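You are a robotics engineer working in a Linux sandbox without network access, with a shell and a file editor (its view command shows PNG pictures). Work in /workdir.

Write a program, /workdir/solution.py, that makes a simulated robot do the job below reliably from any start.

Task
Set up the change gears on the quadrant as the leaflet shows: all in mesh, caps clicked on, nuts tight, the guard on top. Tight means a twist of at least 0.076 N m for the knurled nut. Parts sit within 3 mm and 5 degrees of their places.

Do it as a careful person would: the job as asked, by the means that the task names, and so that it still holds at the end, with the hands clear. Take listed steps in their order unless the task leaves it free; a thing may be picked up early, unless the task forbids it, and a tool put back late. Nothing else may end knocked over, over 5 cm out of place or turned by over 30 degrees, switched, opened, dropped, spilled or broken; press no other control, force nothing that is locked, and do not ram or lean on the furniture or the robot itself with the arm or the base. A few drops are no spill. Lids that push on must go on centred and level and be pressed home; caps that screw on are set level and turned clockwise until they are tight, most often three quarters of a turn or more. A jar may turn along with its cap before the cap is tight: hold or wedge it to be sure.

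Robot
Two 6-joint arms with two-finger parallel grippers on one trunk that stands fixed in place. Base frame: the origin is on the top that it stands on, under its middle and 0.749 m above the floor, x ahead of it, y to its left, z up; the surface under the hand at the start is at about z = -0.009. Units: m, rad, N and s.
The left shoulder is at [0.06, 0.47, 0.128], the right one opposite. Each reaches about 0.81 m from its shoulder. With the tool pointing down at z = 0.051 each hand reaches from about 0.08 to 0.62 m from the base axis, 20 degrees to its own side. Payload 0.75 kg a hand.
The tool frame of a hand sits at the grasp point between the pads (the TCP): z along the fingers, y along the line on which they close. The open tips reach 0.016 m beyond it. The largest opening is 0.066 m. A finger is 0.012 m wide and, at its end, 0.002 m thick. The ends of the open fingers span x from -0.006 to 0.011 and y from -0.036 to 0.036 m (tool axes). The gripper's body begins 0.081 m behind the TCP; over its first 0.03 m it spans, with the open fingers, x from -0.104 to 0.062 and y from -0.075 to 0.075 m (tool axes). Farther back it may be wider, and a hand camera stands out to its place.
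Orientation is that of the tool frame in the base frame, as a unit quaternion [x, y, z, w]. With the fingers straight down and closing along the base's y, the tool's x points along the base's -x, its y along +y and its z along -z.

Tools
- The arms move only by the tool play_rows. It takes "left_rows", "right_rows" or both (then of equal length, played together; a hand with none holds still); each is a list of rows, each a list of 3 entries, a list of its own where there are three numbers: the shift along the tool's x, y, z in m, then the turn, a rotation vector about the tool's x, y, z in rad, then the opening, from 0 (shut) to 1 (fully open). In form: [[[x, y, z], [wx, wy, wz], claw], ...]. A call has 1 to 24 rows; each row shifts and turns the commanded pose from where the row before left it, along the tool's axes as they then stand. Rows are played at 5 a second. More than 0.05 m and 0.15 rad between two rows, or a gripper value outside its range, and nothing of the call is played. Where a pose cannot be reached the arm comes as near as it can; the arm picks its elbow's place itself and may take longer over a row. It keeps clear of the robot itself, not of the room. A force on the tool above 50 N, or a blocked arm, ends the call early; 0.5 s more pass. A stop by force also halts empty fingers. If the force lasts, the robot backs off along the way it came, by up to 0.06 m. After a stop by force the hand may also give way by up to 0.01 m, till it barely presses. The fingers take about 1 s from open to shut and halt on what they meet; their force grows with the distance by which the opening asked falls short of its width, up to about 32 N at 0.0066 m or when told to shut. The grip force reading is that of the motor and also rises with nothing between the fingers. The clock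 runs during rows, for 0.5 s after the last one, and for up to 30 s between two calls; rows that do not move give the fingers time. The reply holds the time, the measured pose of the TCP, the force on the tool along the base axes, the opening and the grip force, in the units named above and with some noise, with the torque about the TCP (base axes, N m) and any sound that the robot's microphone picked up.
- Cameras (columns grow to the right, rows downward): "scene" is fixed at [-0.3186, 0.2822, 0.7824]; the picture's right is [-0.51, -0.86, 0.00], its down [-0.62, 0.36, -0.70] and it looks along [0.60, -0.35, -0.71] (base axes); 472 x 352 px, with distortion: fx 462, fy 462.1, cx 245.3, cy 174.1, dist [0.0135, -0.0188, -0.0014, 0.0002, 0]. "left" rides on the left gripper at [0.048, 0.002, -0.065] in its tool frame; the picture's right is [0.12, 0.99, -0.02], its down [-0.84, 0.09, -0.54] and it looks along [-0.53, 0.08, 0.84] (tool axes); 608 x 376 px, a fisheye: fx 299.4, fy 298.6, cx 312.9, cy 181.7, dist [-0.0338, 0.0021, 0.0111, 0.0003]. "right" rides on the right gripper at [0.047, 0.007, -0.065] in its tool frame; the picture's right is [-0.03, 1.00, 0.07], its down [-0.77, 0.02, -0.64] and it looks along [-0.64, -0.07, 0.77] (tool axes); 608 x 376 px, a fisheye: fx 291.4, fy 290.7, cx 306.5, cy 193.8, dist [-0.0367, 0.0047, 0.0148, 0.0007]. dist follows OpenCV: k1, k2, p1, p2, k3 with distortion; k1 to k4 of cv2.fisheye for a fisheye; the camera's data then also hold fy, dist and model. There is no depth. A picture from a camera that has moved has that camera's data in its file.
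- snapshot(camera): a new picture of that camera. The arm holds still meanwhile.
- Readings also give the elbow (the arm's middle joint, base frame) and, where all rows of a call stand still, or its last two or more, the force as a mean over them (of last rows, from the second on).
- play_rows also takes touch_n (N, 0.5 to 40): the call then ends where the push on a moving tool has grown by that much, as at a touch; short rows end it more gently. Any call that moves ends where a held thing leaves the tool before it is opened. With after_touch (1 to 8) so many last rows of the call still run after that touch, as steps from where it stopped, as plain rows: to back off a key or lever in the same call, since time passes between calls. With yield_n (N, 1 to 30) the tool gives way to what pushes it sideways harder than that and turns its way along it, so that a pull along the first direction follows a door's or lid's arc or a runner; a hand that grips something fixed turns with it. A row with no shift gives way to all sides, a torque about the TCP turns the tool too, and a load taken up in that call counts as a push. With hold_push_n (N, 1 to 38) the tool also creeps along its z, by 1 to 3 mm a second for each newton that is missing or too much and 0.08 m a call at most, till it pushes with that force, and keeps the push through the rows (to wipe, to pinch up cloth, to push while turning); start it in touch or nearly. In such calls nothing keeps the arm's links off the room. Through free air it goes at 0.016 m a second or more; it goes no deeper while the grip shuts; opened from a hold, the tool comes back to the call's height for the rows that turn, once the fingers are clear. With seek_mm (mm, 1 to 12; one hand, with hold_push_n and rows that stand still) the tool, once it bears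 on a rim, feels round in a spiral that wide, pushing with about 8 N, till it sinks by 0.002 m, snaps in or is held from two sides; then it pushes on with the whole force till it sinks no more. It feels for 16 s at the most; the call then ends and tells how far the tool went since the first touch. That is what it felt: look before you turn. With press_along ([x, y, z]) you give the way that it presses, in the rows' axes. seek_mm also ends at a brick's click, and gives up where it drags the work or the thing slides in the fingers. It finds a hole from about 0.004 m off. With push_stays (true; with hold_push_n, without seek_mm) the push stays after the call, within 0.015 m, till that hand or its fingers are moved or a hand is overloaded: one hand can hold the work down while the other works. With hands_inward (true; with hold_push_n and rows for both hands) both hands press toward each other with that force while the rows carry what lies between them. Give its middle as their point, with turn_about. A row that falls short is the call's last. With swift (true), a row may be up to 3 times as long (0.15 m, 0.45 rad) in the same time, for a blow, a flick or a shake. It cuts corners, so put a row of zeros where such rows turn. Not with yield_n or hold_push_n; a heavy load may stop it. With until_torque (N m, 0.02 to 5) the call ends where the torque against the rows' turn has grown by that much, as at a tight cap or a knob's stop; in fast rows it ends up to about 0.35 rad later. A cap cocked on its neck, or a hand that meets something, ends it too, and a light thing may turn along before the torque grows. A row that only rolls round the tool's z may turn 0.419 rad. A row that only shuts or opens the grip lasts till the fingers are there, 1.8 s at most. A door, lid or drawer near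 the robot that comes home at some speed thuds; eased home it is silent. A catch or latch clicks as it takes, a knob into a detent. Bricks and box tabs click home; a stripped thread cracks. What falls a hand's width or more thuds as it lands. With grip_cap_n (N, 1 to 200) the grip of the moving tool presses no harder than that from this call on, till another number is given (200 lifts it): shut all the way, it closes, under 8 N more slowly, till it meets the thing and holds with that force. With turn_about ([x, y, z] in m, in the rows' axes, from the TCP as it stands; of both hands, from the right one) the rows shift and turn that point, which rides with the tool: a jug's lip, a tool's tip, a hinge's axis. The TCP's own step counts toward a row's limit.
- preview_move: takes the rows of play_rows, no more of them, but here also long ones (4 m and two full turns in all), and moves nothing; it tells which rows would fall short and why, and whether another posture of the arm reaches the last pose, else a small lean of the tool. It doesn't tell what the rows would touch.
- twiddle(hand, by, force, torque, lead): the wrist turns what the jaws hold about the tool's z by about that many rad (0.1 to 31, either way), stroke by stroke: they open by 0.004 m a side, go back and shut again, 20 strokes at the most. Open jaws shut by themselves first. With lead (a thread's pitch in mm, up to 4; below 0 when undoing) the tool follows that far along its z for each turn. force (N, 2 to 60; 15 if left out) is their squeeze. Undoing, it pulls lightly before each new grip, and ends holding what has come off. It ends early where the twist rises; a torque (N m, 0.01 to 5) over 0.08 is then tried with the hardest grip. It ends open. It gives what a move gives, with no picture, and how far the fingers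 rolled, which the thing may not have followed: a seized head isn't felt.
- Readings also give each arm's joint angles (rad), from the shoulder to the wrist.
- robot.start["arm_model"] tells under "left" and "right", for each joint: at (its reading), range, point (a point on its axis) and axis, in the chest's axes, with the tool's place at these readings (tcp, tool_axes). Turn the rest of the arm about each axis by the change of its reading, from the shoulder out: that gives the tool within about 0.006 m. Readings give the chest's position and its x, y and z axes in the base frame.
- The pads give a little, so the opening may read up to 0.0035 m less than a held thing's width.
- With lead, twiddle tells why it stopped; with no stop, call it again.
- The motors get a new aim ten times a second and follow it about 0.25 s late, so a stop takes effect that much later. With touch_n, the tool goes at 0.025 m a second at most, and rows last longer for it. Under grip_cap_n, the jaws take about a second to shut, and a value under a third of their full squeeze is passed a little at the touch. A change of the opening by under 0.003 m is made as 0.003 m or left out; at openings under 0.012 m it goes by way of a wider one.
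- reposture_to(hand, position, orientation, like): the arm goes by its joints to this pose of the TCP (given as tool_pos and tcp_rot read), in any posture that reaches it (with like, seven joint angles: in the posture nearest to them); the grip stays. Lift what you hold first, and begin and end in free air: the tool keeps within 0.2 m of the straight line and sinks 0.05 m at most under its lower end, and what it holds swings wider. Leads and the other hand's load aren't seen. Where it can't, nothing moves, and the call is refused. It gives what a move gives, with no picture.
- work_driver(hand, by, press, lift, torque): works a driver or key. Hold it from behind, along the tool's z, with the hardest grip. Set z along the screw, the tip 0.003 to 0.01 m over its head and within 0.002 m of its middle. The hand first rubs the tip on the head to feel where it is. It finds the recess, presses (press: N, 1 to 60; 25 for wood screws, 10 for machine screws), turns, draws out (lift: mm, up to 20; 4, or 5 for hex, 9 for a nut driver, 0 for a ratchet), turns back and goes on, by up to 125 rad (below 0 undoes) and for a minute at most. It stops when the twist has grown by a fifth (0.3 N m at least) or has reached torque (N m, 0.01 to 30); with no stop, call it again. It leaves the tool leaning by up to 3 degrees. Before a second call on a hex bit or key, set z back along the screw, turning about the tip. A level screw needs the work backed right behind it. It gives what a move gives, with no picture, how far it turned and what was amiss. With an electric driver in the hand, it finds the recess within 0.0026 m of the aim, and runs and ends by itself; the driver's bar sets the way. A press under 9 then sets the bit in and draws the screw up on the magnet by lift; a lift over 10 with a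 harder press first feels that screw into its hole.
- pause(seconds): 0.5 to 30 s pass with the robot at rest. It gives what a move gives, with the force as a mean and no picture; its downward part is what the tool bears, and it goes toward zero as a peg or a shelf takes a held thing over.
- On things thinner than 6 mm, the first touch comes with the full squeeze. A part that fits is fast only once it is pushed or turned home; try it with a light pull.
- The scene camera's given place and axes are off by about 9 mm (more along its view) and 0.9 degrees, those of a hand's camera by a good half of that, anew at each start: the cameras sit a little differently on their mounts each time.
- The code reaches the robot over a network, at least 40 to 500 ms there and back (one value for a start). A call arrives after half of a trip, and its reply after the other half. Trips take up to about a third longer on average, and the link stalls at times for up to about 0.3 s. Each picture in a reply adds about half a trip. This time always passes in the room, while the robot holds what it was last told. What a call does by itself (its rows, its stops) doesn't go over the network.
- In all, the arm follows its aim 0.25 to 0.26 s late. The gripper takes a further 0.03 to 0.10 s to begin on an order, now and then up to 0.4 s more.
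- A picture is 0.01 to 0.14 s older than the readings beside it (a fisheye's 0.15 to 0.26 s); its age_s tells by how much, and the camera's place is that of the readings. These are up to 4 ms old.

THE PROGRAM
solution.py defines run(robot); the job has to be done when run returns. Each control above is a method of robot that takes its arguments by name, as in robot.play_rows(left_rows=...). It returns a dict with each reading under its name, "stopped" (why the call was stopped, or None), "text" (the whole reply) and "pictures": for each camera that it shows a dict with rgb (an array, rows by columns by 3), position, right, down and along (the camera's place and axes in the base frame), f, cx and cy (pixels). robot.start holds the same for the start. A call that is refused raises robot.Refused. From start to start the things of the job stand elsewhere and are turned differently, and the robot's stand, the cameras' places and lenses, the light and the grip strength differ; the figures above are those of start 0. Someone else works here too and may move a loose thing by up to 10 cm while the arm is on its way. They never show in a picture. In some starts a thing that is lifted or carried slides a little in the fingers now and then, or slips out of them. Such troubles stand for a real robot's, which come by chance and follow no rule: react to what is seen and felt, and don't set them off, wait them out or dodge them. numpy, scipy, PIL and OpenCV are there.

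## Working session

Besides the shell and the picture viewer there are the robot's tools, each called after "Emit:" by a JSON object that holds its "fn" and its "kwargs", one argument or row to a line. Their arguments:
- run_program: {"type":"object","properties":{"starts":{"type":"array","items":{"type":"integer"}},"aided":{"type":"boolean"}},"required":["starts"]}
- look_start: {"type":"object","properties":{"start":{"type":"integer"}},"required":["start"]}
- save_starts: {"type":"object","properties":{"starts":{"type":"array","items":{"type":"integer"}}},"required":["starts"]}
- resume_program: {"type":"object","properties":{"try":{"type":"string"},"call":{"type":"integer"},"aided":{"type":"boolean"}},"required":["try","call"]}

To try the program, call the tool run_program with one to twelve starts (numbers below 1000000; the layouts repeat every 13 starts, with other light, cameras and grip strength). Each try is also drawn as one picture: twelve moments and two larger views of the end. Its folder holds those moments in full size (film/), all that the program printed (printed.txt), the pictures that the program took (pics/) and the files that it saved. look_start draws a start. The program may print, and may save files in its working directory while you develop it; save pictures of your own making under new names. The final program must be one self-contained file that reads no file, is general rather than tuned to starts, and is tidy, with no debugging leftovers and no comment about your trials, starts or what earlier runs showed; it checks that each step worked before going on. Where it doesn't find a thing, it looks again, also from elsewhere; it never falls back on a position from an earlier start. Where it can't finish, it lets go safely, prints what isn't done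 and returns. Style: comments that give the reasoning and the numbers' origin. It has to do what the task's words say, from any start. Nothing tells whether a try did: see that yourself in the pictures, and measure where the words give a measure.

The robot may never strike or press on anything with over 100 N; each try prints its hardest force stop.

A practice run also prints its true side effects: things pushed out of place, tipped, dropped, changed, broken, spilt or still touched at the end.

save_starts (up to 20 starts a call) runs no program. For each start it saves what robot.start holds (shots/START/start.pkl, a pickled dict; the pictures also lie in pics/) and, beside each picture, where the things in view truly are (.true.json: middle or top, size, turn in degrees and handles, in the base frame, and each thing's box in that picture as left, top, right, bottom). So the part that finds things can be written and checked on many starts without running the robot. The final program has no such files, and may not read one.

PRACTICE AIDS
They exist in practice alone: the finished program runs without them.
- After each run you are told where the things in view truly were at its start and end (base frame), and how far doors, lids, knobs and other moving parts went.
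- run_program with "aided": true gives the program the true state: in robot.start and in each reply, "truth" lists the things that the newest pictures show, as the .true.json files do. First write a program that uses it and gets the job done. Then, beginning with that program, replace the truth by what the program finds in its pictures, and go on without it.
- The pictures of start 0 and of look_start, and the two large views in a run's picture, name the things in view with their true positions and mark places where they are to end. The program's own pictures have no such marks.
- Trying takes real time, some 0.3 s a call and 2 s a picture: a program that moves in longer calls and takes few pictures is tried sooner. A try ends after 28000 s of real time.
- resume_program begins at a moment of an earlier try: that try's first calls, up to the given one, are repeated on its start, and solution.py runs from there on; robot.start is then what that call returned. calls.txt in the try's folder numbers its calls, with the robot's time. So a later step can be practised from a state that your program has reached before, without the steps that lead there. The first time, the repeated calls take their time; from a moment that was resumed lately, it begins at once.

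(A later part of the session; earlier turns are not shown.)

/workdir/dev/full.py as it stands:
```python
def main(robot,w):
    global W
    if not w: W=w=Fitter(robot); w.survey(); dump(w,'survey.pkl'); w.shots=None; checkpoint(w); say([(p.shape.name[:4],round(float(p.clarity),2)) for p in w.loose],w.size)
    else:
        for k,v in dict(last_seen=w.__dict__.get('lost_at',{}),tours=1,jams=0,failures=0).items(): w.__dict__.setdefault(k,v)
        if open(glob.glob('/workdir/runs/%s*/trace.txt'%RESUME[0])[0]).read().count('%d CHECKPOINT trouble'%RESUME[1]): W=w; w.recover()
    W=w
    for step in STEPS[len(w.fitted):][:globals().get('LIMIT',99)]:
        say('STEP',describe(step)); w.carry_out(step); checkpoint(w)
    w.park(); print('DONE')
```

View /workdir/v/a.png

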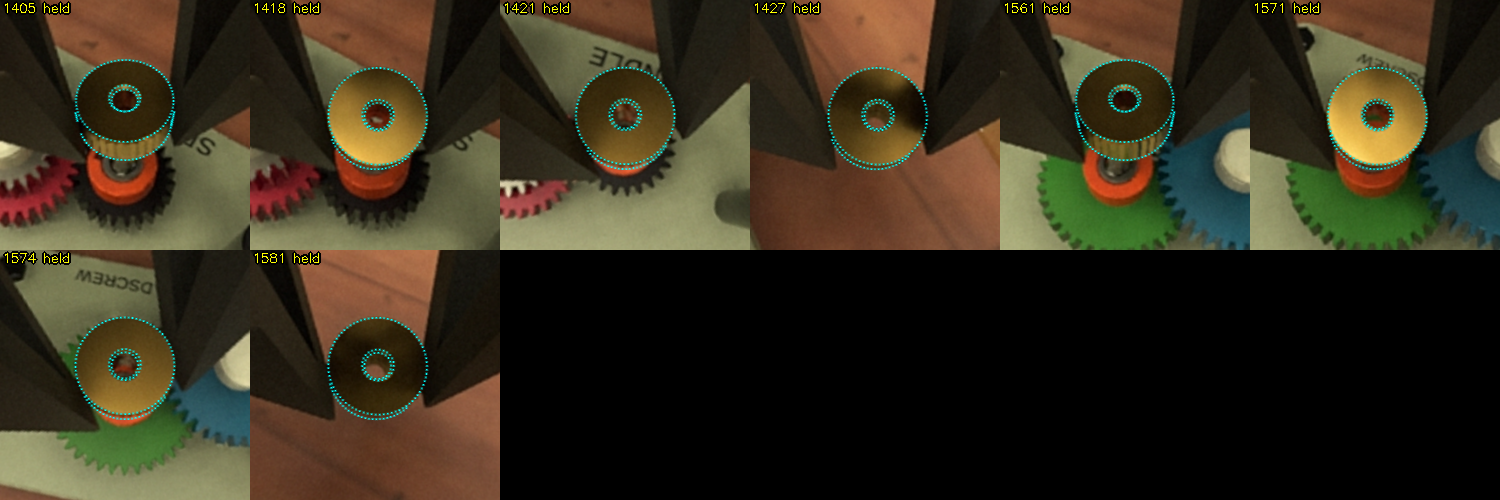

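```bash
cd /workdir && grep -H -E 'RETRY|TROUBLE' runs/02[4-8]*/trace.txt | sed 's/runs.//; s/.trace.txt//' | cut -c1-100; ls runs/032_start{45,22,25}/ck*.pkl | tr '\n' ' '; (echo 'LIMIT=1'; cat dev/full.py) > dev/one.py; ./mk dev/one.py 032_start45 186 032_start22 377 032_start25 338
```

```text
024_start0:265 TROUBLE the sleeve is not where it was
024_start0:418 RETRY the sleeve won't go down
024_start0:474 RETRY the sleeve won't go down
024_start0:516 RETRY the sleeve won't go down
024_start0:516 TROUBLE the sleeve won't go down
024_start0:585 RETRY the sleeve won't go down
024_start0:633 RETRY the sleeve won't go down
024_start0:678 RETRY the sleeve won't go down
024_start0:678 TROUBLE the sleeve won't go down
024_start0:751 RETRY the sleeve won't go down
024_start0:795 RETRY the sleeve won't go down
024_start0:839 RETRY the sleeve won't go down
024_start0:839 TROUBLE the sleeve won't go down
024_start3:267 RETRY the sleeve won't go down
024_start3:1002 TROUBLE the nut is not where it was
024_start6:440 TROUBLE the left arm halted: stopped in row 21 (left hand): the held thing left the t
024_start6:841 RETRY the collar won't go down
024_start6:878 RETRY the collar won't go down
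024_start6:912 RETRY the collar won't go down
024_start6:912 TROUBLE the collar won't go down
025_start5:425 TROUBLE the red wheel has swivelled in the fingers
025_start5:459 TROUBLE the red wheel is not where it was
025_start5:519 TROUBLE a pose is out of the left reach
025_start7:273 RETRY the sleeve is seen off its seat
025_start7:319 TROUBLE the sleeve is not where it was
025_start7:324 TROUBLE the sleeve is not where it was
025_start7:333 TROUBLE the sleeve is not where it was
025_start7:350 TROUBLE the sleeve is not where it was
025_start7:355 TROUBLE the sleeve is not where it was
025_start7:364 TROUBLE the sleeve is not where it was
025_start8:330 TROUBLE a pose is out of the right reach
025_start8:341 TROUBLE a pose is out of the right reach
025_start8:352 TROUBLE a pose is out of the right reach
025_start8:363 TROUBLE a pose is out of the right reach
025_start8:920 TROUBLE the right hand stays 6 mm off its aim
026_start12:432 TROUBLE no hand can get at the sleeve
026_start12:553 TROUBLE no hand can get at the sleeve
026_start12:674 TROUBLE no hand can get at the sleeve
026_start12:795 TROUBLE no hand can get at the sleeve
026_start12:916 TROUBLE no hand can get at the sleeve
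026_start12:1037 TROUBLE no hand can get at the sleeve
026_start12:1158 TROUBLE no hand can get at the sleeve
026_start12:1279 TROUBLE no hand can get at the sleeve
026_start12:1400 TROUBLE no hand can get at the sleeve
026_start12:1521 TROUBLE no hand can get at the sleeve
026_start9:371 TROUBLE a pose is out of the right reach
026_start9:492 TROUBLE no hand can get at the sleeve
026_start9:613 TROUBLE no hand can get at the sleeve
026_start9:734 TROUBLE no hand can get at the sleeve
026_start9:855 TROUBLE no hand can get at the sleeve
026_start9:976 TROUBLE no hand can get at the sleeve
026_start9:1097 TROUBLE no hand can get at the sleeve
026_start9:1218 TROUBLE no hand can get at the sleeve
026_start9:1339 TROUBLE no hand can get at the sleeve
026_start9:1460 TROUBLE no hand can get at the sleeve
028_start41:987 RETRY the nut has swivelled in the fingers
028_start45:459 TROUBLE stopped in row 3 (left hand): the held thing left the tool; the commanded po
028_start45:663 TROUBLE the red wheel is not where it was
028_start45:720 TROUBLE the red wheel is not where it was
028_start45:898 TROUBLE the red wheel is not where it was
028_start45:1079 TROUBLE the red wheel is not where it was
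028_start45:1261 TROUBLE the red wheel is not where it was
028_start45:1442 TROUBLE the red wheel is not where it was
028_start45:1623 TROUBLE the red wheel is not where it was
028_start45:1803 TROUBLE the red wheel is not where it was
028_start45:1980 TROUBLE the red wheel is not where it was
028_start48:143 TROUBLE the sleeve is not where it was
028_start48:362 TROUBLE the sleeve is not where it was
028_start48:1406 TROUBLE stopped in row 9 (right hand): the held thing left the tool; the commanded 
028_start51:361 RETRY the sleeve is seen off its seat
028_start51:479 TROUBLE stopped in row 21 (right hand): the held thing left the tool; the commanded 
runs/032_start22/ck1020.pkl runs/032_start22/ck1035.pkl runs/032_start22/ck1061.pkl runs/032_start22/ck1086.pkl runs/032_start22/ck1111.pkl runs/032_start22/ck1112.pkl runs/032_start22/ck139.pkl runs/032_start22/ck190.pkl runs/032_start22/ck248.pkl runs/032_start22/ck298.pkl runs/032_start22/ck377.pkl runs/032_start22/ck614.pkl runs/032_start22/ck840.pkl runs/032_start22/ck879.pkl runs/032_start22/ck949.pkl runs/032_start25/ck138.pkl runs/032_start25/ck194.pkl runs/032_start25/ck262.pkl runs/032_start25/ck312.pkl runs/032_start25/ck338.pkl runs/032_start25/ck395.pkl runs/032_start25/ck453.pkl runs/032_start25/ck511.pkl runs/032_start25/ck563.pkl runs/032_start25/ck623.pkl runs/032_start25/ck682.pkl runs/032_start25/ck742.pkl runs/032_start25/ck798.pkl runs/032_start25/ck854.pkl runs/032_start25/ck856.pkl runs/032_start45/ck1010.pkl runs/032_start45/ck1064.pkl runs/032_start45/ck1112.pkl runs/032_start45/ck1161.pkl runs/032_start45/ck1224.pkl runs/032_start45/ck1302.pkl runs/032_start45/ck1377.pkl runs/032_start45/ck1378.pkl runs/032_start45/ck138.pkl runs/032_start45/ck186.pkl runs/032_start45/ck424.pkl runs/032_start45/ck479.pkl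 runs/032_start45/ck639.pkl runs/032_start45/ck699.pkl runs/032_start45/ck880.pkl runs/032_start45/ck938.pkl runs/032_start45/ck998.pkl 
```

Emit:
{"fn": "resume_program", "kwargs": {
  "try": "032_start45",
  "call": 186,
  "aided": true
}}

```text
start 45: the program ran to its end; ended at 649 s after 232 calls; force stops 0; side effects: none; picture: runs/033_start45/film.png
truly, at the start (base frame, m): black change wheel middle [0.032, 0.089, -0.004], turned -148.0 degrees; red change wheel middle [0.152, 0.128, -0.004], turned -105.0 degrees; gold change wheel middle [0.048, 0.165, -0.004], turned 135.0 degrees; green change wheel middle [0.37, 0.331, -0.004], turned -81.0 degrees; silver change wheel middle [0.368, -0.081, -0.004], turned 40.0 degrees; blue change wheel middle [0.333, 0.415, -0.004], turned 96.0 degrees; keyed sleeve middle [0.25, -0.251, 0.003], turned -88.0 degrees; keyed sleeve middle [0.169, -0.263, 0.003], turned -148.0 degrees; keyed sleeve middle [0.137, -0.095, 0.003], turned -103.0 degrees; keyed sleeve middle [0.282, -0.146, 0.003], turned 92.0 degrees; spacing collar middle [0.278, 0.485, -0.004], turned -31.0 degrees; spacing collar middle [0.261, -0.068, -0.004], turned 179.0 degrees; gear guard middle [0.406, 0.123, 0.005], turned -76.0 degrees; knurled nut middle [0.21, -0.085, 0.001], turned 24.0 degrees; retaining cap middle [0.347, -0.019, -0.004], turned -117.0 degrees; knurled nut middle [0.323, -0.117, 0.001], turned -90.0 degrees
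truly, at the end (base frame, m): black change wheel middle [0.032, 0.089, -0.004], turned -148.0 degrees; red change wheel middle [0.152, 0.128, -0.004], turned -105.0 degrees; gold change wheel middle [0.048, 0.165, -0.004], turned 135.0 degrees; green change wheel middle [0.37, 0.331, -0.004], turned -81.0 degrees; silver change wheel middle [0.368, -0.081, -0.004], turned 40.0 degrees; blue change wheel middle [0.333, 0.415, -0.004], turned 96.0 degrees; keyed sleeve middle [0.25, -0.251, 0.003], turned -88.0 degrees; keyed sleeve middle [0.169, -0.263, 0.003], turned -148.0 degrees; keyed sleeve middle [0.379, -0.302, 0.003], turned -145.0 degrees; keyed sleeve middle [0.241, 0.158, 0.017], turned -72.0 degrees; spacing collar middle [0.278, 0.485, -0.004], turned -31.0 degrees; spacing collar middle [0.261, -0.068, -0.004], turned 179.0 degrees; gear guard middle [0.406, 0.123, 0.005], turned -76.0 degrees; knurled nut middle [0.21, -0.085, 0.001], turned 24.0 degrees; retaining cap middle [0.347, -0.019, -0.004], turned -117.0 degrees; knurled nut middle [0.323, -0.117, 0.001], turned -90.0 degrees
DONE
calls 418 real 323 cpu 69 mem 244
```

Emit:
{"fn": "resume_program", "kwargs": {
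  "try": "032_start22",
  "call": 377,
  "aided": true
}}

```text
start 22: the program ran to its end; ended at 840 s after 198 calls; force stops 0; side effects: none; picture: runs/034_start22/film.png
truly, at the start (base frame, m): black change wheel middle [0.454, -0.244, -0.004], turned 55.0 degrees; red change wheel middle [0.253, -0.24, -0.004], turned -157.0 degrees; gold change wheel middle [0.343, 0.084, -0.004], turned -24.0 degrees; green change wheel middle [0.3, 0.318, -0.004], turned -157.0 degrees; silver change wheel middle [0.12, 0.108, -0.004], turned 126.0 degrees; blue change wheel middle [0.127, 0.317, -0.004], turned -86.0 degrees; keyed sleeve middle [0.04, -0.333, 0.003], turned 13.0 degrees; keyed sleeve middle [0.332, -0.237, 0.003], turned -165.0 degrees; keyed sleeve middle [0.156, -0.21, 0.003], turned 66.0 degrees; keyed sleeve middle [0.044, -0.27, 0.003], turned 164.0 degrees; spacing collar middle [0.384, 0.157, -0.004], turned 140.0 degrees; spacing collar middle [0.338, -0.152, -0.004], turned -160.0 degrees; gear guard middle [0.431, -0.083, 0.005], turned -88.0 degrees; knurled nut middle [0.049, -0.123, 0.001], turned 106.0 degrees; retaining cap middle [0.089, -0.217, -0.003], turned 94.0 degrees; knurled nut middle [0.142, -0.111, 0.001], turned 38.0 degrees
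truly, at the end (base frame, m): black change wheel middle [0.454, -0.244, -0.004], turned 55.0 degrees; red change wheel middle [0.301, -0.213, -0.004], turned -157.0 degrees; gold change wheel middle [0.343, 0.084, -0.004], turned -24.0 degrees; green change wheel middle [0.3, 0.318, -0.004], turned -157.0 degrees; silver change wheel middle [0.12, 0.108, -0.004], turned 126.0 degrees; blue change wheel middle [0.127, 0.317, -0.004], turned -86.0 degrees; keyed sleeve middle [0.256, -0.08, 0.017], turned 65.0 degrees; keyed sleeve middle [0.267, -0.004, 0.017], turned -120.0 degrees; keyed sleeve middle [0.256, 0.034, 0.017], turned 62.0 degrees; keyed sleeve middle [0.245, -0.04, 0.017], turned -119.0 degrees; spacing collar middle [0.384, 0.157, -0.004], turned 140.0 degrees; spacing collar middle [0.338, -0.152, -0.004], turned -160.0 degrees; gear guard middle [0.431, -0.083, 0.005], turned -88.0 degrees; knurled nut middle [0.049, -0.123, 0.001], turned 106.0 degrees; retaining cap middle [0.089, -0.217, -0.003], turned 94.0 degrees; knurled nut middle [0.142, -0.111, 0.001], turned 38.0 degrees
DONE
calls 575 real 278 cpu 53 mem 182
```

Emit:
{"fn": "resume_program", "kwargs": {
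  "try": "032_start25",
  "call": 338,
  "aided": true
}}

```text
start 25: the program ran to its end; ended at 898 s after 184 calls; force stops 0; side effects: none; picture: runs/035_start25/film.png
truly, at the start (base frame, m): black change wheel middle [0.169, 0.203, 0.005], turned -106.0 degrees; red change wheel middle [0.201, -0.572, 0.005], turned 121.0 degrees; gold change wheel middle [0.382, 0.124, 0.005], turned -123.0 degrees; green change wheel middle [0.436, -0.326, 0.005], turned 24.0 degrees; silver change wheel middle [0.288, -0.401, 0.005], turned 82.0 degrees; blue change wheel middle [0.143, 0.09, 0.005], turned 160.0 degrees; keyed sleeve middle [0.347, -0.295, 0.012], turned -119.0 degrees; keyed sleeve middle [0.249, -0.275, 0.012], turned 69.0 degrees; keyed sleeve middle [0.187, -0.123, 0.012], turned -116.0 degrees; keyed sleeve middle [0.171, -0.391, 0.012], turned -58.0 degrees; spacing collar middle [0.404, 0.223, 0.005], turned -147.0 degrees; spacing collar middle [0.247, 0.046, 0.005], turned 111.0 degrees; gear guard middle [0.376, -0.14, 0.014], turned -105.0 degrees; knurled nut middle [0.372, -0.389, 0.01], turned -180.0 degrees; retaining cap middle [0.292, 0.12, 0.005], turned -168.0 degrees; knurled nut middle [-0.004, -0.265, 0.01], turned -139.0 degrees
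truly, at the end (base frame, m): black change wheel middle [0.169, 0.203, 0.005], turned -106.0 degrees; red change wheel middle [0.201, -0.572, 0.005], turned 121.0 degrees; gold change wheel middle [0.382, 0.124, 0.005], turned -123.0 degrees; green change wheel middle [0.436, -0.326, 0.005], turned 24.0 degrees; silver change wheel middle [0.288, -0.401, 0.005], turned 82.0 degrees; blue change wheel middle [0.143, 0.09, 0.005], turned 160.0 degrees; keyed sleeve middle [0.244, -0.121, 0.026], turned -111.0 degrees; keyed sleeve middle [0.263, -0.083, 0.026], turned 69.0 degrees; keyed sleeve middle [0.248, -0.045, 0.026], turned -63.0 degrees; keyed sleeve middle [0.26, -0.161, 0.026], turned -131.0 degrees; spacing collar middle [0.404, 0.223, 0.005], turned -147.0 degrees; spacing collar middle [0.247, 0.046, 0.005], turned 111.0 degrees; gear guard middle [0.376, -0.14, 0.014], turned -105.0 degrees; knurled nut middle [0.372, -0.389, 0.01], turned -180.0 degrees; retaining cap middle [0.292, 0.12, 0.005], turned -168.0 degrees; knurled nut middle [-0.004, -0.265, 0.01], turned -139.0 degrees
DONE
calls 522 real 247 cpu 25 mem 180
```

```bash
cd /workdir && ./mk dev/fs.py; cp -r src /tmp/src_036
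```

```text
(no output)
```

Emit:
{"fn": "run_program", "kwargs": {
  "starts": [26,27,29,31,37],
  "aided": true
}}

```text
start 26: the program ran to its end; ended at 2444 s after 1590 calls; force stops 0; side effects: none; picture: runs/036_start26/film.png
truly, at the start (base frame, m): black change wheel middle [0.164, 0.181, -0.004], turned -174.0 degrees; red change wheel middle [0.288, -0.539, -0.004], turned -106.0 degrees; gold change wheel middle [0.168, 0.043, -0.004], turned 132.0 degrees; green change wheel middle [0.258, 0.22, -0.004], turned 57.0 degrees; silver change wheel middle [0.19, 0.266, -0.004], turned 175.0 degrees; blue change wheel middle [0.433, 0.233, -0.004], turned -151.0 degrees; keyed sleeve middle [0.489, -0.334, 0.003], turned -168.0 degrees; keyed sleeve middle [0.508, -0.201, 0.003], turned -52.0 degrees; keyed sleeve middle [0.354, -0.233, 0.003], turned 129.0 degrees; keyed sleeve middle [0.3, -0.202, 0.003], turned 155.0 degrees; spacing collar middle [0.18, -0.077, -0.004], turned -68.0 degrees; spacing collar middle [0.443, 0.152, -0.004], turned -93.0 degrees; gear guard middle [0.437, -0.013, 0.005], turned -101.0 degrees; knurled nut middle [0.321, -0.279, 0.002], turned -13.0 degrees; retaining cap middle [0.156, 0.003, -0.003], turned -156.0 degrees; knurled nut middle [0.365, -0.384, 0.002], turned -61.0 degrees
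truly, at the end (base frame, m): red change wheel middle [0.28, -0.035, 0.014], turned -119.0 degrees; green change wheel middle [0.29, -0.111, 0.014], turned -122.0 degrees; silver change wheel middle [0.28, -0.035, 0.024], turned -121.0 degrees; blue change wheel middle [0.268, -0.075, 0.024], turned -116.0 degrees; keyed sleeve middle [0.29, -0.112, 0.017], turned -121.0 degrees; keyed sleeve middle [0.268, -0.076, 0.017], turned -117.0 degrees; spacing collar middle [0.259, 0.0, 0.024], turned 99.0 degrees; spacing collar middle [0.29, -0.111, 0.024], turned -122.0 degrees; gear guard middle [0.275, -0.06, 0.069], turned -83.0 degrees; knurled nut middle [0.259, 0.0, 0.04], turned -82.0 degrees; retaining cap middle [0.28, -0.035, 0.035], turned -177.0 degrees; knurled nut middle [0.29, -0.112, 0.04], turned -120.0 degrees; retaining cap middle [0.268, -0.076, 0.035], turned 134.0 degrees; calculator middle [0.543, 0.405, 0.0], turned -71.0 degrees; clipboard middle [0.642, -0.471, -0.001], turned -118.0 degrees
gold wheel on stud 3: let go for practice at [221.  -4.  78.]
collar on stud 1: let go for practice at [226. -32.  79.]
collar on stud 4: let go for practice at [251.  -2.  78.]
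cap on stud 2: let go for practice at [158.   7.  58.]
nut on stud 4: let go for practice at [ 365. -386.   64.]
DONE
calls 1590 real 2091 cpu 173 mem 488

start 27: the program ran to its end; ended at 2314 s after 1585 calls; force stops 0; side effects: none; picture: runs/036_start27/film.png
truly, at the start (base frame, m): black change wheel middle [0.336, 0.115, 0.001], turned -55.0 degrees; red change wheel middle [0.049, 0.2, 0.001], turned -119.0 degrees; gold change wheel middle [0.217, 0.301, 0.001], turned -174.0 degrees; green change wheel middle [0.229, 0.095, 0.001], turned 118.0 degrees; silver change wheel middle [0.086, -0.033, 0.001], turned 177.0 degrees; blue change wheel middle [0.119, 0.24, 0.001], turned -176.0 degrees; keyed sleeve middle [0.328, -0.244, 0.007], turned 170.0 degrees; keyed sleeve middle [0.384, -0.327, 0.007], turned 73.0 degrees; keyed sleeve middle [0.253, -0.226, 0.007], turned -88.0 degrees; keyed sleeve middle [0.301, -0.323, 0.007], turned 91.0 degrees; spacing collar middle [0.266, -0.274, 0.001], turned 166.0 degrees; spacing collar middle [0.414, -0.264, 0.001], turned -137.0 degrees; gear guard middle [0.394, -0.034, 0.009], turned -72.0 degrees; knurled nut middle [0.354, -0.483, 0.006], turned -179.0 degrees; retaining cap middle [0.13, 0.013, 0.001], turned -23.0 degrees; knurled nut middle [0.082, -0.158, 0.006], turned 107.0 degrees
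truly, at the end (base frame, m): black change wheel middle [0.223, -0.016, 0.018], turned -106.0 degrees; red change wheel middle [0.247, -0.047, 0.018], turned -124.0 degrees; green change wheel middle [0.266, -0.12, 0.018], turned -131.0 degrees; silver change wheel middle [0.247, -0.047, 0.028], turned -128.0 degrees; blue change wheel middle [0.24, -0.088, 0.028], turned -118.0 degrees; spacing collar middle [0.223, -0.016, 0.028], turned -108.0 degrees; spacing collar middle [0.266, -0.119, 0.028], turned -133.0 degrees; gear guard middle [0.245, -0.072, 0.071], turned -76.0 degrees; knurled nut middle [0.265, -0.12, 0.043], turned -144.0 degrees; retaining cap middle [0.247, -0.047, 0.038], turned -49.0 degrees; knurled nut middle [0.223, -0.016, 0.043], turned 53.0 degrees; retaining cap middle [0.24, -0.088, 0.038], turned -70.0 degrees; calculator middle [0.363, 0.463, 0.005], turned -75.0 degrees; clipboard middle [0.622, -0.435, 0.005], turned -71.0 degrees
sleeve on stud 3: let go for practice at [ 303. -243.  100.]
green wheel on stud 4: let go for practice at [227.  93.  61.]
blue wheel on stud 3: let go for practice at [159. 102.  97.]
nut on stud 4: let go for practice at [ 357. -480.   80.]
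guard on the posts: the guard is not where it was
guard on the posts: let go for practice at [379. -83.  67.]
DONE
calls 1585 real 2067 cpu 233 mem 478

start 29: the program ran to its end; ended at 5867 s after 3325 calls; force stops 0; side effects: none; picture: runs/036_start29/film.png
truly, at the start (base frame, m): black change wheel middle [0.279, 0.183, -0.004], turned 96.0 degrees; red change wheel middle [0.144, 0.047, -0.004], turned -68.0 degrees; gold change wheel middle [0.185, 0.238, -0.004], turned 101.0 degrees; green change wheel middle [0.325, 0.328, -0.004], turned 128.0 degrees; silver change wheel middle [0.321, -0.148, -0.004], turned -150.0 degrees; blue change wheel middle [0.243, -0.161, -0.004], turned 12.0 degrees; keyed sleeve middle [0.078, -0.178, 0.003], turned 116.0 degrees; keyed sleeve middle [0.32, -0.382, 0.003], turned -14.0 degrees; keyed sleeve middle [0.411, -0.145, 0.003], turned 88.0 degrees; keyed sleeve middle [0.227, -0.331, 0.003], turned -126.0 degrees; spacing collar middle [0.491, -0.227, -0.004], turned -111.0 degrees; spacing collar middle [0.506, 0.213, -0.004], turned -42.0 degrees; gear guard middle [0.377, 0.047, 0.005], turned -78.0 degrees; knurled nut middle [0.19, -0.087, 0.002], turned -177.0 degrees; retaining cap middle [0.135, -0.009, -0.003], turned 24.0 degrees; knurled nut middle [0.153, -0.154, 0.002], turned 55.0 degrees
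truly, at the end (base frame, m): black change wheel middle [0.252, 0.078, 0.014], turned -116.0 degrees; red change wheel middle [0.271, 0.042, 0.014], turned 35.0 degrees; green change wheel middle [0.276, -0.035, 0.014], turned -128.0 degrees; silver change wheel middle [0.271, 0.042, 0.024], turned 35.0 degrees; blue change wheel middle [0.256, 0.002, 0.024], turned -117.0 degrees; keyed sleeve middle [0.271, 0.042, 0.017], turned 34.0 degrees; keyed sleeve middle [0.252, 0.078, 0.017], turned -116.0 degrees; spacing collar middle [0.276, -0.035, 0.024], turned -128.0 degrees; spacing collar middle [0.252, 0.078, 0.024], turned -115.0 degrees; gear guard middle [0.377, 0.047, 0.005], turned -78.0 degrees; knurled nut middle [0.19, -0.087, 0.002], turned -177.0 degrees; retaining cap middle [0.271, 0.041, 0.035], turned 47.0 degrees; knurled nut middle [0.153, -0.154, 0.002], turned 55.0 degrees; retaining cap middle [0.254, -0.137, -0.003], turned -149.0 degrees; clipboard middle [0.613, -0.447, 0.001], turned -87.0 degrees; leaflet middle [0.665, -0.057, 0.124], turned -83.0 degrees
sleeve on stud 3: let go for practice at [274. -75. 102.]
sleeve on stud 4: let go for practice at [ 336. -153.   84.]
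black wheel on stud 1: let go for practice at [268. 131.  96.]
green wheel on stud 4: let go for practice at [344. 193.  79.]
blue wheel on stud 3: the blue wheel is not where it was
cap on stud 3: let go for practice at [257.   0.  97.]
cap on stud 3: the cap is not where it was
cap on stud 3: no cap is to be seen
cap on stud 3: no cap is to be seen
cap on stud 3: no cap is to be seen
cap on stud 3: no cap is to be seen
cap on stud 3: no cap is to be seen
cap on stud 3: the cap is not where it was
cap on stud 3: no cap is to be seen
cap on stud 3: no cap is to be seen
on.py", line 2502, in _co2
    _co(w,step)
    ~~~^^^^^^^^
  File "solution.py", line 2417, in carry_out
    raise Trouble("ten tries of a step failed")
<run_path>.Trouble: ten tries of a step failed

calls 3325 real 5202 cpu 1235 mem 492

start 31: the program ran to its end; ended at 2746 s after 1731 calls; force stops 0; side effects: none; picture: runs/036_start31/film.png
truly, at the start (base frame, m): black change wheel middle [0.459, 0.114, -0.001], turned 62.0 degrees; red change wheel middle [0.186, 0.469, -0.001], turned 14.0 degrees; gold change wheel middle [0.341, 0.231, -0.001], turned 95.0 degrees; green change wheel middle [0.343, 0.315, -0.001], turned 174.0 degrees; silver change wheel middle [0.358, 0.134, -0.001], turned 174.0 degrees; blue change wheel middle [0.356, 0.415, -0.001], turned -63.0 degrees; keyed sleeve middle [0.385, 0.054, 0.006], turned -4.0 degrees; keyed sleeve middle [0.384, -0.095, 0.006], turned -165.0 degrees; keyed sleeve middle [0.345, -0.019, 0.006], turned -16.0 degrees; keyed sleeve middle [0.216, -0.205, 0.006], turned -76.0 degrees; spacing collar middle [0.13, -0.058, -0.001], turned 17.0 degrees; spacing collar middle [0.312, -0.134, -0.001], turned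 -9.0 degrees; gear guard middle [0.15, 0.155, 0.008], turned -75.0 degrees; knurled nut middle [0.193, -0.003, 0.004], turned 40.0 degrees; retaining cap middle [0.381, -0.204, -0.001], turned 121.0 degrees; knurled nut middle [0.183, -0.309, 0.004], turned -31.0 degrees
truly, at the end (base frame, m): black change wheel middle [0.259, 0.113, 0.017], turned 119.0 degrees; red change wheel middle [0.274, 0.075, 0.017], turned -102.0 degrees; green change wheel middle [0.271, -0.002, 0.017], turned -113.0 degrees; silver change wheel middle [0.274, 0.075, 0.027], turned -98.0 degrees; blue change wheel middle [0.255, 0.037, 0.027], turned -123.0 degrees; spacing collar middle [0.259, 0.113, 0.027], turned 116.0 degrees; spacing collar middle [0.271, -0.002, 0.027], turned -115.0 degrees; gear guard middle [0.264, 0.051, 0.072], turned -93.0 degrees; knurled nut middle [0.259, 0.113, 0.043], turned -119.0 degrees; retaining cap middle [0.255, 0.037, 0.038], turned 148.0 degrees; knurled nut middle [0.271, -0.003, 0.043], turned -124.0 degrees; retaining cap middle [0.274, 0.075, 0.038], turned -39.0 degrees; clipboard middle [0.54, -0.439, 0.003], turned -94.0 degrees; calculator middle [0.564, 0.482, 0.004], turned -49.0 degrees
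sleeve on stud 2: the sleeve is not where it was
red wheel on stud 2: let go for practice at [323. 222.  97.]
gold wheel on stud 3: let go for practice at [336. 192.  78.]
silver wheel on stud 2: let go for practice at [312.  93.  81.]
blue wheel on stud 3: let go for practice at [364. 413.  80.]
cap on stud 2: let go for practice at [215. -12.  80.]
DONE
calls 1731 real 2278 cpu 188 mem 521

start 37: the program ran to its end; ended at 3537 s after 1856 calls; force stops 0; side effects: none; picture: runs/036_start37/film.png
truly, at the start (base frame, m): black change wheel middle [0.27, 0.376, 0.002], turned 105.0 degrees; red change wheel middle [0.036, -0.307, 0.002], turned -113.0 degrees; gold change wheel middle [0.169, 0.141, 0.002], turned 63.0 degrees; green change wheel middle [0.412, 0.176, 0.002], turned -125.0 degrees; silver change wheel middle [0.12, -0.018, 0.002], turned -79.0 degrees; blue change wheel middle [0.27, 0.221, 0.002], turned 106.0 degrees; keyed sleeve middle [0.274, -0.295, 0.008], turned -33.0 degrees; keyed sleeve middle [0.182, -0.317, 0.008], turned 171.0 degrees; keyed sleeve middle [0.211, -0.465, 0.008], turned -172.0 degrees; keyed sleeve middle [0.443, -0.189, 0.008], turned 133.0 degrees; spacing collar middle [0.038, 0.217, 0.002], turned -71.0 degrees; spacing collar middle [0.14, -0.101, 0.002], turned 58.0 degrees; gear guard middle [0.375, 0.02, 0.01], turned 130.0 degrees; knurled nut middle [0.21, -0.357, 0.007], turned 44.0 degrees; retaining cap middle [0.134, 0.061, 0.002], turned -168.0 degrees; knurled nut middle [0.068, -0.102, 0.007], turned 76.0 degrees
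truly, at the end (base frame, m): black change wheel middle [0.234, 0.002, 0.019], turned -155.0 degrees; red change wheel middle [0.246, -0.036, 0.019], turned -109.0 degrees; green change wheel middle [0.237, -0.109, 0.019], turned 70.0 degrees; silver change wheel middle [0.246, -0.036, 0.028], turned -107.0 degrees; blue change wheel middle [0.224, -0.071, 0.028], turned -106.0 degrees; spacing collar middle [0.237, -0.109, 0.028], turned 69.0 degrees; spacing collar middle [0.235, 0.002, 0.028], turned -156.0 degrees; gear guard middle [0.235, -0.059, 0.072], turned 83.0 degrees; knurled nut middle [0.237, -0.11, 0.044], turned 90.0 degrees; retaining cap middle [0.225, -0.071, 0.039], turned 176.0 degrees; knurled nut middle [0.234, 0.002, 0.044], turned -154.0 degrees; retaining cap middle [0.246, -0.036, 0.039], turned -100.0 degrees; clipboard middle [0.473, -0.591, 0.007], turned -98.0 degrees; calculator middle [0.639, 0.411, 0.007], turned -77.0 degrees; leaflet middle [0.611, -0.21, 0.138], turned -98.0 degrees
sleeve on stud 3: let go for practice at [ 221. -223.   99.]
sleeve on stud 4: let go for practice at [ 183. -325.   63.]
cap on stud 3: let go for practice at [225. -59.  81.]
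nut on stud 1: let go for practice at [  71. -100.  145.]
nut on stud 1: the fingers shut to 23 mm, which is no nut
DONE
calls 1856 real 2957 cpu 419 mem 471
```

```bash
cd /workdir && ls && ls src && wc -l src/* && ./tr 36 29 | grep -E 'INSPECT|SEARCH|RIGHT|TROUBLE' | cut -c1-260 | tail -60; ls runs/036_start29 | head -60
```

```text
__pycache__
d.py
dev
fin
mk
mon.sh
names.py
off.py
pics
rep.py
runs
shots
slides.py
sm
solution.py
src
start0
tl
tr
u.py
v
10_geometry.py
20_pictures.py
30_shapes.py
35_parts.py
40_bench.py
50_calibration.py
60_finding.py
62_fallen.py
70_arm.py
80_workshop.py
85_plans.py
90_handling.py
92_retrieving.py
95_job.py
   158 src/10_geometry.py
   118 src/20_pictures.py
   170 src/30_shapes.py
   121 src/35_parts.py
   131 src/40_bench.py
   186 src/50_calibration.py
   265 src/60_finding.py
   137 src/62_fallen.py
   198 src/70_arm.py
   184 src/80_workshop.py
   116 src/85_plans.py
   271 src/90_handling.py
   100 src/92_retrieving.py
   278 src/95_job.py
  2433 total
671 SEARCH black wheel 5
688 INSPECT black wheel [264.93 192.56 4.99] (0.58, array([265., 193., 5.]), 0)
900 TROUBLE let go for practice at [344. 193. 79.]
927 SEARCH green wheel 5
942 INSPECT green wheel [336.43 290.99 4.99] (0.7, array([336., 291., 5.]), 0)
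1081 TROUBLE the blue wheel is not where it was
1105 SEARCH blue wheel 5
1121 INSPECT blue wheel [271.07 -171.83 4.99] (0.75, array([271., -172., 5.]), 0)
1356 TROUBLE let go for practice at [257. 0. 97.]
1394 SEARCH cap 5
1417 INSPECT cap [253.21 -135.66 5.49]
1436 INSPECT cap [236.31 -91.59 24.2]
1455 INSPECT cap [257.36 -114.11 9.44]
1596 SEARCH cap 44
1615 INSPECT cap [254.32 -135.03 5.49]
1636 INSPECT cap [290.96 133.57 19.47] (0.26, array([292., 135., 19.]), 0)
1637 RIGHT cap left 18.13 leans -0.0 -0.0 aside -0.0 tilt 0.04 0.04 [0.38 0.25 0.]
1643 TROUBLE the cap is not where it was
1669 SEARCH cap 5
1810 SEARCH cap 44
1829 INSPECT cap [254.31 -135.2 5.49]
1850 INSPECT cap [291.41 131.87 19.46]
1850 TROUBLE no cap is to be seen
1876 SEARCH cap 5
2017 SEARCH cap 44
2036 INSPECT cap [254.33 -134.94 5.49]
2057 INSPECT cap [291.1 133.78 19.48]
2057 TROUBLE no cap is to be seen
2082 SEARCH cap 5
2223 SEARCH cap 44
2242 INSPECT cap [254.41 -135.18 5.49]
2261 INSPECT cap [229.83 -96.22 19.46]
2282 INSPECT cap [295.27 134.43 23.4]
2282 TROUBLE no cap is to be seen
2307 SEARCH cap 5
2448 SEARCH cap 44
2467 INSPECT cap [254.12 -135.08 5.49]
2488 INSPECT cap [291.07 133.38 19.49]
2488 TROUBLE no cap is to be seen
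2513 SEARCH cap 5
2654 SEARCH cap 44
2673 INSPECT cap [254.36 -135.18 5.49]
2692 INSPECT cap [230.54 -94.24 19.43]
2692 TROUBLE no cap is to be seen
2720 SEARCH cap 5
2861 SEARCH cap 44
2880 INSPECT cap [254.34 -135.1 5.49]
2901 INSPECT cap [291.02 134.21 19.47] (0.27, array([293., 138., 19.]), 0)
2902 RIGHT cap left 18.28 leans -0.0 -0.0 aside -0.01 tilt 0.06 0.06 [0.38 0.25 0.]
2912 TROUBLE the cap is not where it was
2936 SEARCH cap 5
3077 SEARCH cap 44
3096 INSPECT cap [254.31 -135.23 5.49]
3115 INSPECT cap [229.45 -95.78 19.46]
3115 TROUBLE no cap is to be seen
3143 SEARCH cap 5
3284 SEARCH cap 44
3303 INSPECT cap [254.26 -134.96 5.49]
3324 INSPECT cap [291.17 134.31 19.47]
3324 TROUBLE no cap is to be seen
calls.txt
ck1009.pkl
ck1069.pkl
ck1081.pkl
ck1169.pkl
ck1216.pkl
ck1272.pkl
ck1333.pkl
ck1356.pkl
ck138.pkl
ck1643.pkl
ck1850.pkl
ck186.pkl
ck2057.pkl
ck2282.pkl
ck2488.pkl
ck266.pkl
ck2692.pkl
ck2912.pkl
ck296.pkl
ck3115.pkl
ck3324.pkl
ck3325.pkl
ck441.pkl
ck476.pkl
ck614.pkl
ck644.pkl
ck746.pkl
ck808.pkl
ck864.pkl
ck900.pkl
film
film.png
insp1121.pkl
insp1417.pkl
insp1436.pkl
insp1455.pkl
insp1615.pkl
insp1636.pkl
insp1829.pkl
insp1850.pkl
insp2036.pkl
insp2057.pkl
insp2242.pkl
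insp2261.pkl
insp2282.pkl
insp2467.pkl
insp2488.pkl
insp2673.pkl
insp2692.pkl
insp2880.pkl
insp2901.pkl
insp3096.pkl
insp3115.pkl
insp3303.pkl
insp3324.pkl
insp351.pkl
insp395.pkl
insp517.pkl
insp561.pkl
```

```bash
cd /workdir && cat src/92_retrieving.py
```

```text
# ------------------------------------------------------------------------------------------------
# Getting back a part that has been moved or has slipped out
# ------------------------------------------------------------------------------------------------

class Retriever(Handler):
    """Looks for missing parts, and stands fallen ones up."""

    def look_round(self, place):
        """Pictures of the surroundings of a place, from up to six sides."""
        shots, sides = [], []
        for arm in sorted(self.arms, key=lambda arm: norm(shoulder(arm.side)[:2] - place)):
            balls = hand_balls(arm, FULL_GAP)
            for back, yaw in itertools.product((0.12, 0.07, 0.17, 0.02), ROUND[::15]):
                pose = upright_hand(*place, 0.14, yaw) @ shift(x=back)
                if (all(abs(wrap(yaw - side)) > 50 * DEG for side in sides)
                        and stance_cost(arm, pose, balls, self.fixtures) < 3):
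                    if arm is not self.busy:
                        self.park()
                    if arm.has_room([hub_pose(arm.side), pose]):
                        arm.opening = FULL_GAP
                        self.travel(arm, pose)
                        shots.append(self.look(arm))
                        sides.append(yaw)
        return shots

    def support(self, kind, spot):
        """The heights of the flat under a spot and of the highest thing that could hold a part up
        there. Away from the plate and from bare wood, what looks like a part is something else."""
        beyond = max(abs(self.quadrant.local(spot)[:2]) / MM - [PLATE_WIDTH / 2, PLATE_LENGTH / 2])
        if beyond > 20 and max(self.wood_round(spot[:2], radius) for radius in (2 * MM, 45 * MM)) < 0.7:
            return 0.0, -1.0
        columns = np.vstack([columns_of(thing) for thing in self.others()])
        under = norm(columns[:, :2] - spot[:2], axis=1) < columns[:, 2] + kind.radius + 4 * MM
        return PLATE_TOP * MM * self.size * (beyond < -1), columns[under, 3].max(initial=0)

    def inspect(self, kind, spot, shots=()):
        """Looks closely at a spot. True if a part is there, which then joins the loose ones."""
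        upright, others = Thing(kind, shift(*spot), self.size), self.others()
        for side in ROUND[::120]:
            new = self.look(self.hover(upright, side))
            shots = [new] + [shot for shot in shots if norm(shot.eye - new.eye) > 0.02]
        shots = [unexplained(shot, others) for shot in shots]
        support = functools.partial(self.support, kind)
        fits = [found for found in fit_fallen(kind, self.size, spot, shots, others, support)
                if found[0] > 0.25]
        dump((kind,spot,shots,self),'insp%d.pkl'%PX.n); say('INSPECT',kind.name,spot*1000,*[(round(float(c),2),(middle_of(p)*1000).round(),round(tilt_of(p.pose)/DEG)) for c,p in sorted(fits,key=lambda a:-a[0])[:1]]) #DEV
        if fits:
            _, part = max(fits, key=lambda pair: pair[0])
            if stands(part):
                part.pose = levelled(part.pose)
            self.loose.append(part)
        return bool(fits)

    def search(self, kind, shots, area):
        """Looks for a missing part in pictures of an area: as standing, and then as fallen."""
        def candidates():
            yield from find_parts(shots, {kind: 2}, self.size, self.odds, area)
            yield from find_fallen(kind, self.size, shots, self.others(),
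                                   functools.partial(self.support, kind), area)

        dump((kind,area,shots,self),'search%d.pkl'%PX.n); say('SEARCH',kind.name,len(shots)) #DEV
        for part in candidates():
            if self.inspect(kind, middle_of(part), shots):
                break

    def stand_up(self, part):
        """Sets a fallen part down in the open, as near upright as one grip gets it."""
        plans = [plan for arm in self.arms for plan in
                 righting_plans(arm, self.columns(part), part, self.open_places(part, 0.04))]
        plan = self.first_with_room(sorted(plans, key=lambda plan: plan.cost), part)
        say('RIGHT',part.shape.name,plan.arm.side,plan.cost,'leans',*[np.arcsin((p@plan.hand)[2,0])/DEG for p in (part.pose,plan.seat)],'aside',apply(inv(plan.hand),[0,0,0])[1]*1000,'tilt',tilt_of(part.pose)/DEG,tilt_of(plan.seat)/DEG,plan.seat[:3,3]) #DEV
        plan.arm.opening = opening_for(part, plan.hand)
        self.travel(plan.arm, raised(part.pose @ plan.hand, VIEW_HEIGHT))
        self.take(part, plan)
        self.put_back = plan.seat @ plan.hand
        self.put_down(plan.arm, self.put_back)
        self.forget(part)
        self.inspect(part.shape, middle_of(part))

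    def retrieve(self, kind):
        """Makes sure that a part of this kind is at hand. A missing one is looked for round the
        place where it was last seen, and if there is no other, all over the bench."""
        for _ in range(6):
            missing = sum(part.shape is kind for part in self.others()) < STOCK[kind]
            if missing and kind in self.last_seen:
                place = self.last_seen[kind]
                self.search(kind, self.look_round(place), np.clip(place + [[-0.17], [0.17]], *MAP_AREA))
            if not self.parts_of(kind):
                self.park()
                self.search(kind, self.tour(self.look), MAP_AREA)
            if not self.parts_of(kind):
                raise Trouble(f"no {kind.name} is to be seen")
            # The guard is taken by its knob as it lies.
            fallen = [part for part in self.parts_of(kind) if not stands(part) and kind is not GUARD]
            if not fallen:
                return
            self.stand_up(fallen[0])
        raise Trouble(f"the {kind.name} won't stand")
```

```bash
cd /workdir && cat src/62_fallen.py
```

```text
# ------------------------------------------------------------------------------------------------
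# Finding a part that has fallen: it may lie any way up, on the bench or on the quadrant
# ------------------------------------------------------------------------------------------------

def stands(part):
    """Whether a part stands upright on the bench."""
    return tilt_of(part.pose) < 10 * DEG and part.pose[2, 3] < 2.5 * MM


def middle_of(part):
    return part.point([0, 0, part.shape.height / 2])


def heights_of(part):
    return part.point(part.shape.rough.edges[:, :3])[:, 2]


def tilts(step, steepest):
    """Turns that tip an axis in all directions, a step apart."""
    return [turn(tilt * np.cos(side), tilt * np.sin(side))
            for tilt in np.arange(0, steepest + step / 2, step)
            for side in np.linspace(0, 2 * np.pi, int(2 * np.pi * np.sin(tilt) / step) + 1, False)]


def ways_to_lie(kind):
    """Groups of turns in which a part may lie, each with whether it then rests on a flat. That it
    does at the tilts at which its middle is lowest; leaning or hanging, it may have any tilt."""
    points = kind.rough.edges[:, :3] - [0, 0, kind.height / 2]
    heights = [-apply(turn(y=tilt), points)[:, 2].min() for tilt in ROUND]
    # The faces of a wheel or collar are alike, and a guard on its back has no knob to hold.
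    flips = (0, np.pi) if kind in (SLEEVE, CAP, NUT) else (0,)
    for k in range(90 * len(flips) + 1):
        if heights[k] <= min(heights[k + d] for d in range(-12, 13)):
            yield True, [turn(z=yaw) @ turn(y=k * DEG) for yaw in ROUND[::8 if k % 180 else 360]]
    for flip in flips:
        yield False, [turn(x=flip) @ tilt for tilt in tilts(15 * DEG, 90 * DEG)]


def unexplained(shot, things):
    """A copy of the shot whose mask also leaves out the edges of known things."""
    shot = copy.copy(shot)
    shot.unexplained = shot.clear.copy()
    for thing in things:
        for pixel in shot.project(thing.outline(shot, things)[0]).round().astype(int):
            cv2.circle(shot.unexplained, pixel, 2, 0, -1)
    return shot


def softened(shot, before, after=0.1):
    """A copy of a shot with the unexplained edges alone, blurred before and after finding them."""
    shot = copy.copy(shot)
    shot.edges = blur(edge_field(shot.rgb, before, 4 / before) * shot.unexplained[..., None], after)
    return shot


def busy_spots(shots, radius, area, support):
    """The points of an area round which the shots show edges of all directions, best first."""
    step = 4 * MM
    grid = np.mgrid[slice(*area[:, 0], step), slice(*area[:, 1], step), 0.01:0.09:2 * step]
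    points = np.moveaxis(grid, 0, -1).reshape(grid.shape[1], -1, 3)
    total, count = 0.0, 0.7
    for shot in shots:
        # At this distance a pixel is about a millimetre.
        edges, sigma = softened(shot, 1.1).edges, 0.8 * radius / MM
        busy = blur(norm(edges, axis=2), sigma) - norm(blur(edges, sigma), axis=2)
        pixels = shot.project(points)
        shown = sample(shot.clear, pixels) * (norm(points - shot.eye, axis=2) < 0.36)
        total, count = total + shown * np.sqrt(sample(busy, pixels).clip(0)), count + shown
    points, scores = points[total > 0.2 * count], (total / count)[total > 0.2 * count]
    while scores.any():
        spot = points[scores.argmax()]
        low, high = np.add(support(spot), [2 * MM, radius + 6 * MM])
        near = norm(points[:, :2] - spot[:2], axis=1)
        if low < spot[2] < high:
            scores[near < 1.3 * radius] = 0
            yield spot
        else:
            scores[(near < 3 * step) & ((points[:, 2] <= low) | (points[:, 2] >= high))] = 0


def roundness(part, shots, others):
    """Like a fit's clarity, but edges count only as far as others run across them: any straight
    line looks like a wheel that is seen edge on."""
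    total, count = 0.0, 10
    for shot in shots:
        edges = Edges(shot, part, [shot.hand, *others], 1.5)
        agreement = edges.agreement()
        total += agreement.sum() - norm(agreement @ doubled(edges.normals))
        count += len(agreement)
    return total / count


def fit_fallen(kind, size, spot, shots, others, support):
    """Fits a part near a spot: its rough shape to blurred edges, first coarsely and then finely,
    and at last its true shape. Yields how clearly it shows, and the part, for each way to lie."""
    def best_of(middles, step, resting):
        tries = [Thing(kind, middle @ inv(half), size) for middle in middles]
        for one in tries:
            one.pose, one.shape = raised(one.pose, resting * (flat - heights_of(one).min())), kind.rough
        steps = shifts((4 + 2 * resting) * step, np.eye(3)[:3 - resting], step)
        scores = [seek(one, soft[step], steps) for one in tries]
        return max(scores), tries[np.argmax(scores)].pose @ half

    shots = facing(Thing(kind, shift(*spot) @ shift(z=-kind.height)), shots, 5)
    half, (flat, _) = shift(z=kind.height * size / 2), support(spot)
    coarse, fine = kind.radius / 6, kind.radius / 17
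    scales = [shot.focal[0] / norm(shot.eye - spot) for shot in shots]
    soft = {step: [softened(shot, max(1.1, bool(kind.teeth) * TOOTH_BLUR * scale), step * scale / 2)
                   for shot, scale in zip(shots, scales)] for step in (coarse, fine)}
    for resting, turns in ways_to_lie(kind) if len(shots) > 1 else ():
        _, middle = best_of([shift(*spot) @ one for one in turns], coarse, resting)
        around = [middle @ tilt for tilt in tilts(5 * DEG, 0 if resting else 15 * DEG)]
        score, middle = best_of(around, fine, resting)
        part = Thing(kind, middle @ inv(half), size)
        seek(part, shots, shifts(1.5 * MM, np.eye(3)[:3 - resting]), tooth_turns(kind), others)
        find_turn(part, shots)
        up, tilt = (0.7 * MM, 0.04) if resting else (3 * MM, 0.2)
        clarity = fit(part, shots, freedom(3 * MM, up, tilt, yaw_freedom(kind)), others=others)
        part.marks = clarity, score, roundness(part,shots,others), resting #DEV
        low, high = np.add(support(middle_of(part)), [-3 * MM, 3 * MM])
        if (clarity > 0.2 and low < heights_of(part).min() < high
                and roundness(part, shots, others) > 0.06):
            yield (clarity + score) / 2 * (1 if resting else 0.9), part


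def find_fallen(kind, size, shots, others, support, area):
    """The three likeliest poses of a part in an area."""
    shots = [unexplained(shot, others) for shot in shots]
    fits = [found for spot in itertools.islice(busy_spots(shots, kind.radius, area, support), 14)
            for found in fit_fallen(kind, size, spot, shots, others, support)]
    parts = []
    for clarity, part in sorted(fits, key=lambda pair: -pair[0]):
        if clarity > SEEN and not any(overlap(part, other) for other in parts):
            parts.append(part)
    return parts[:3]
```

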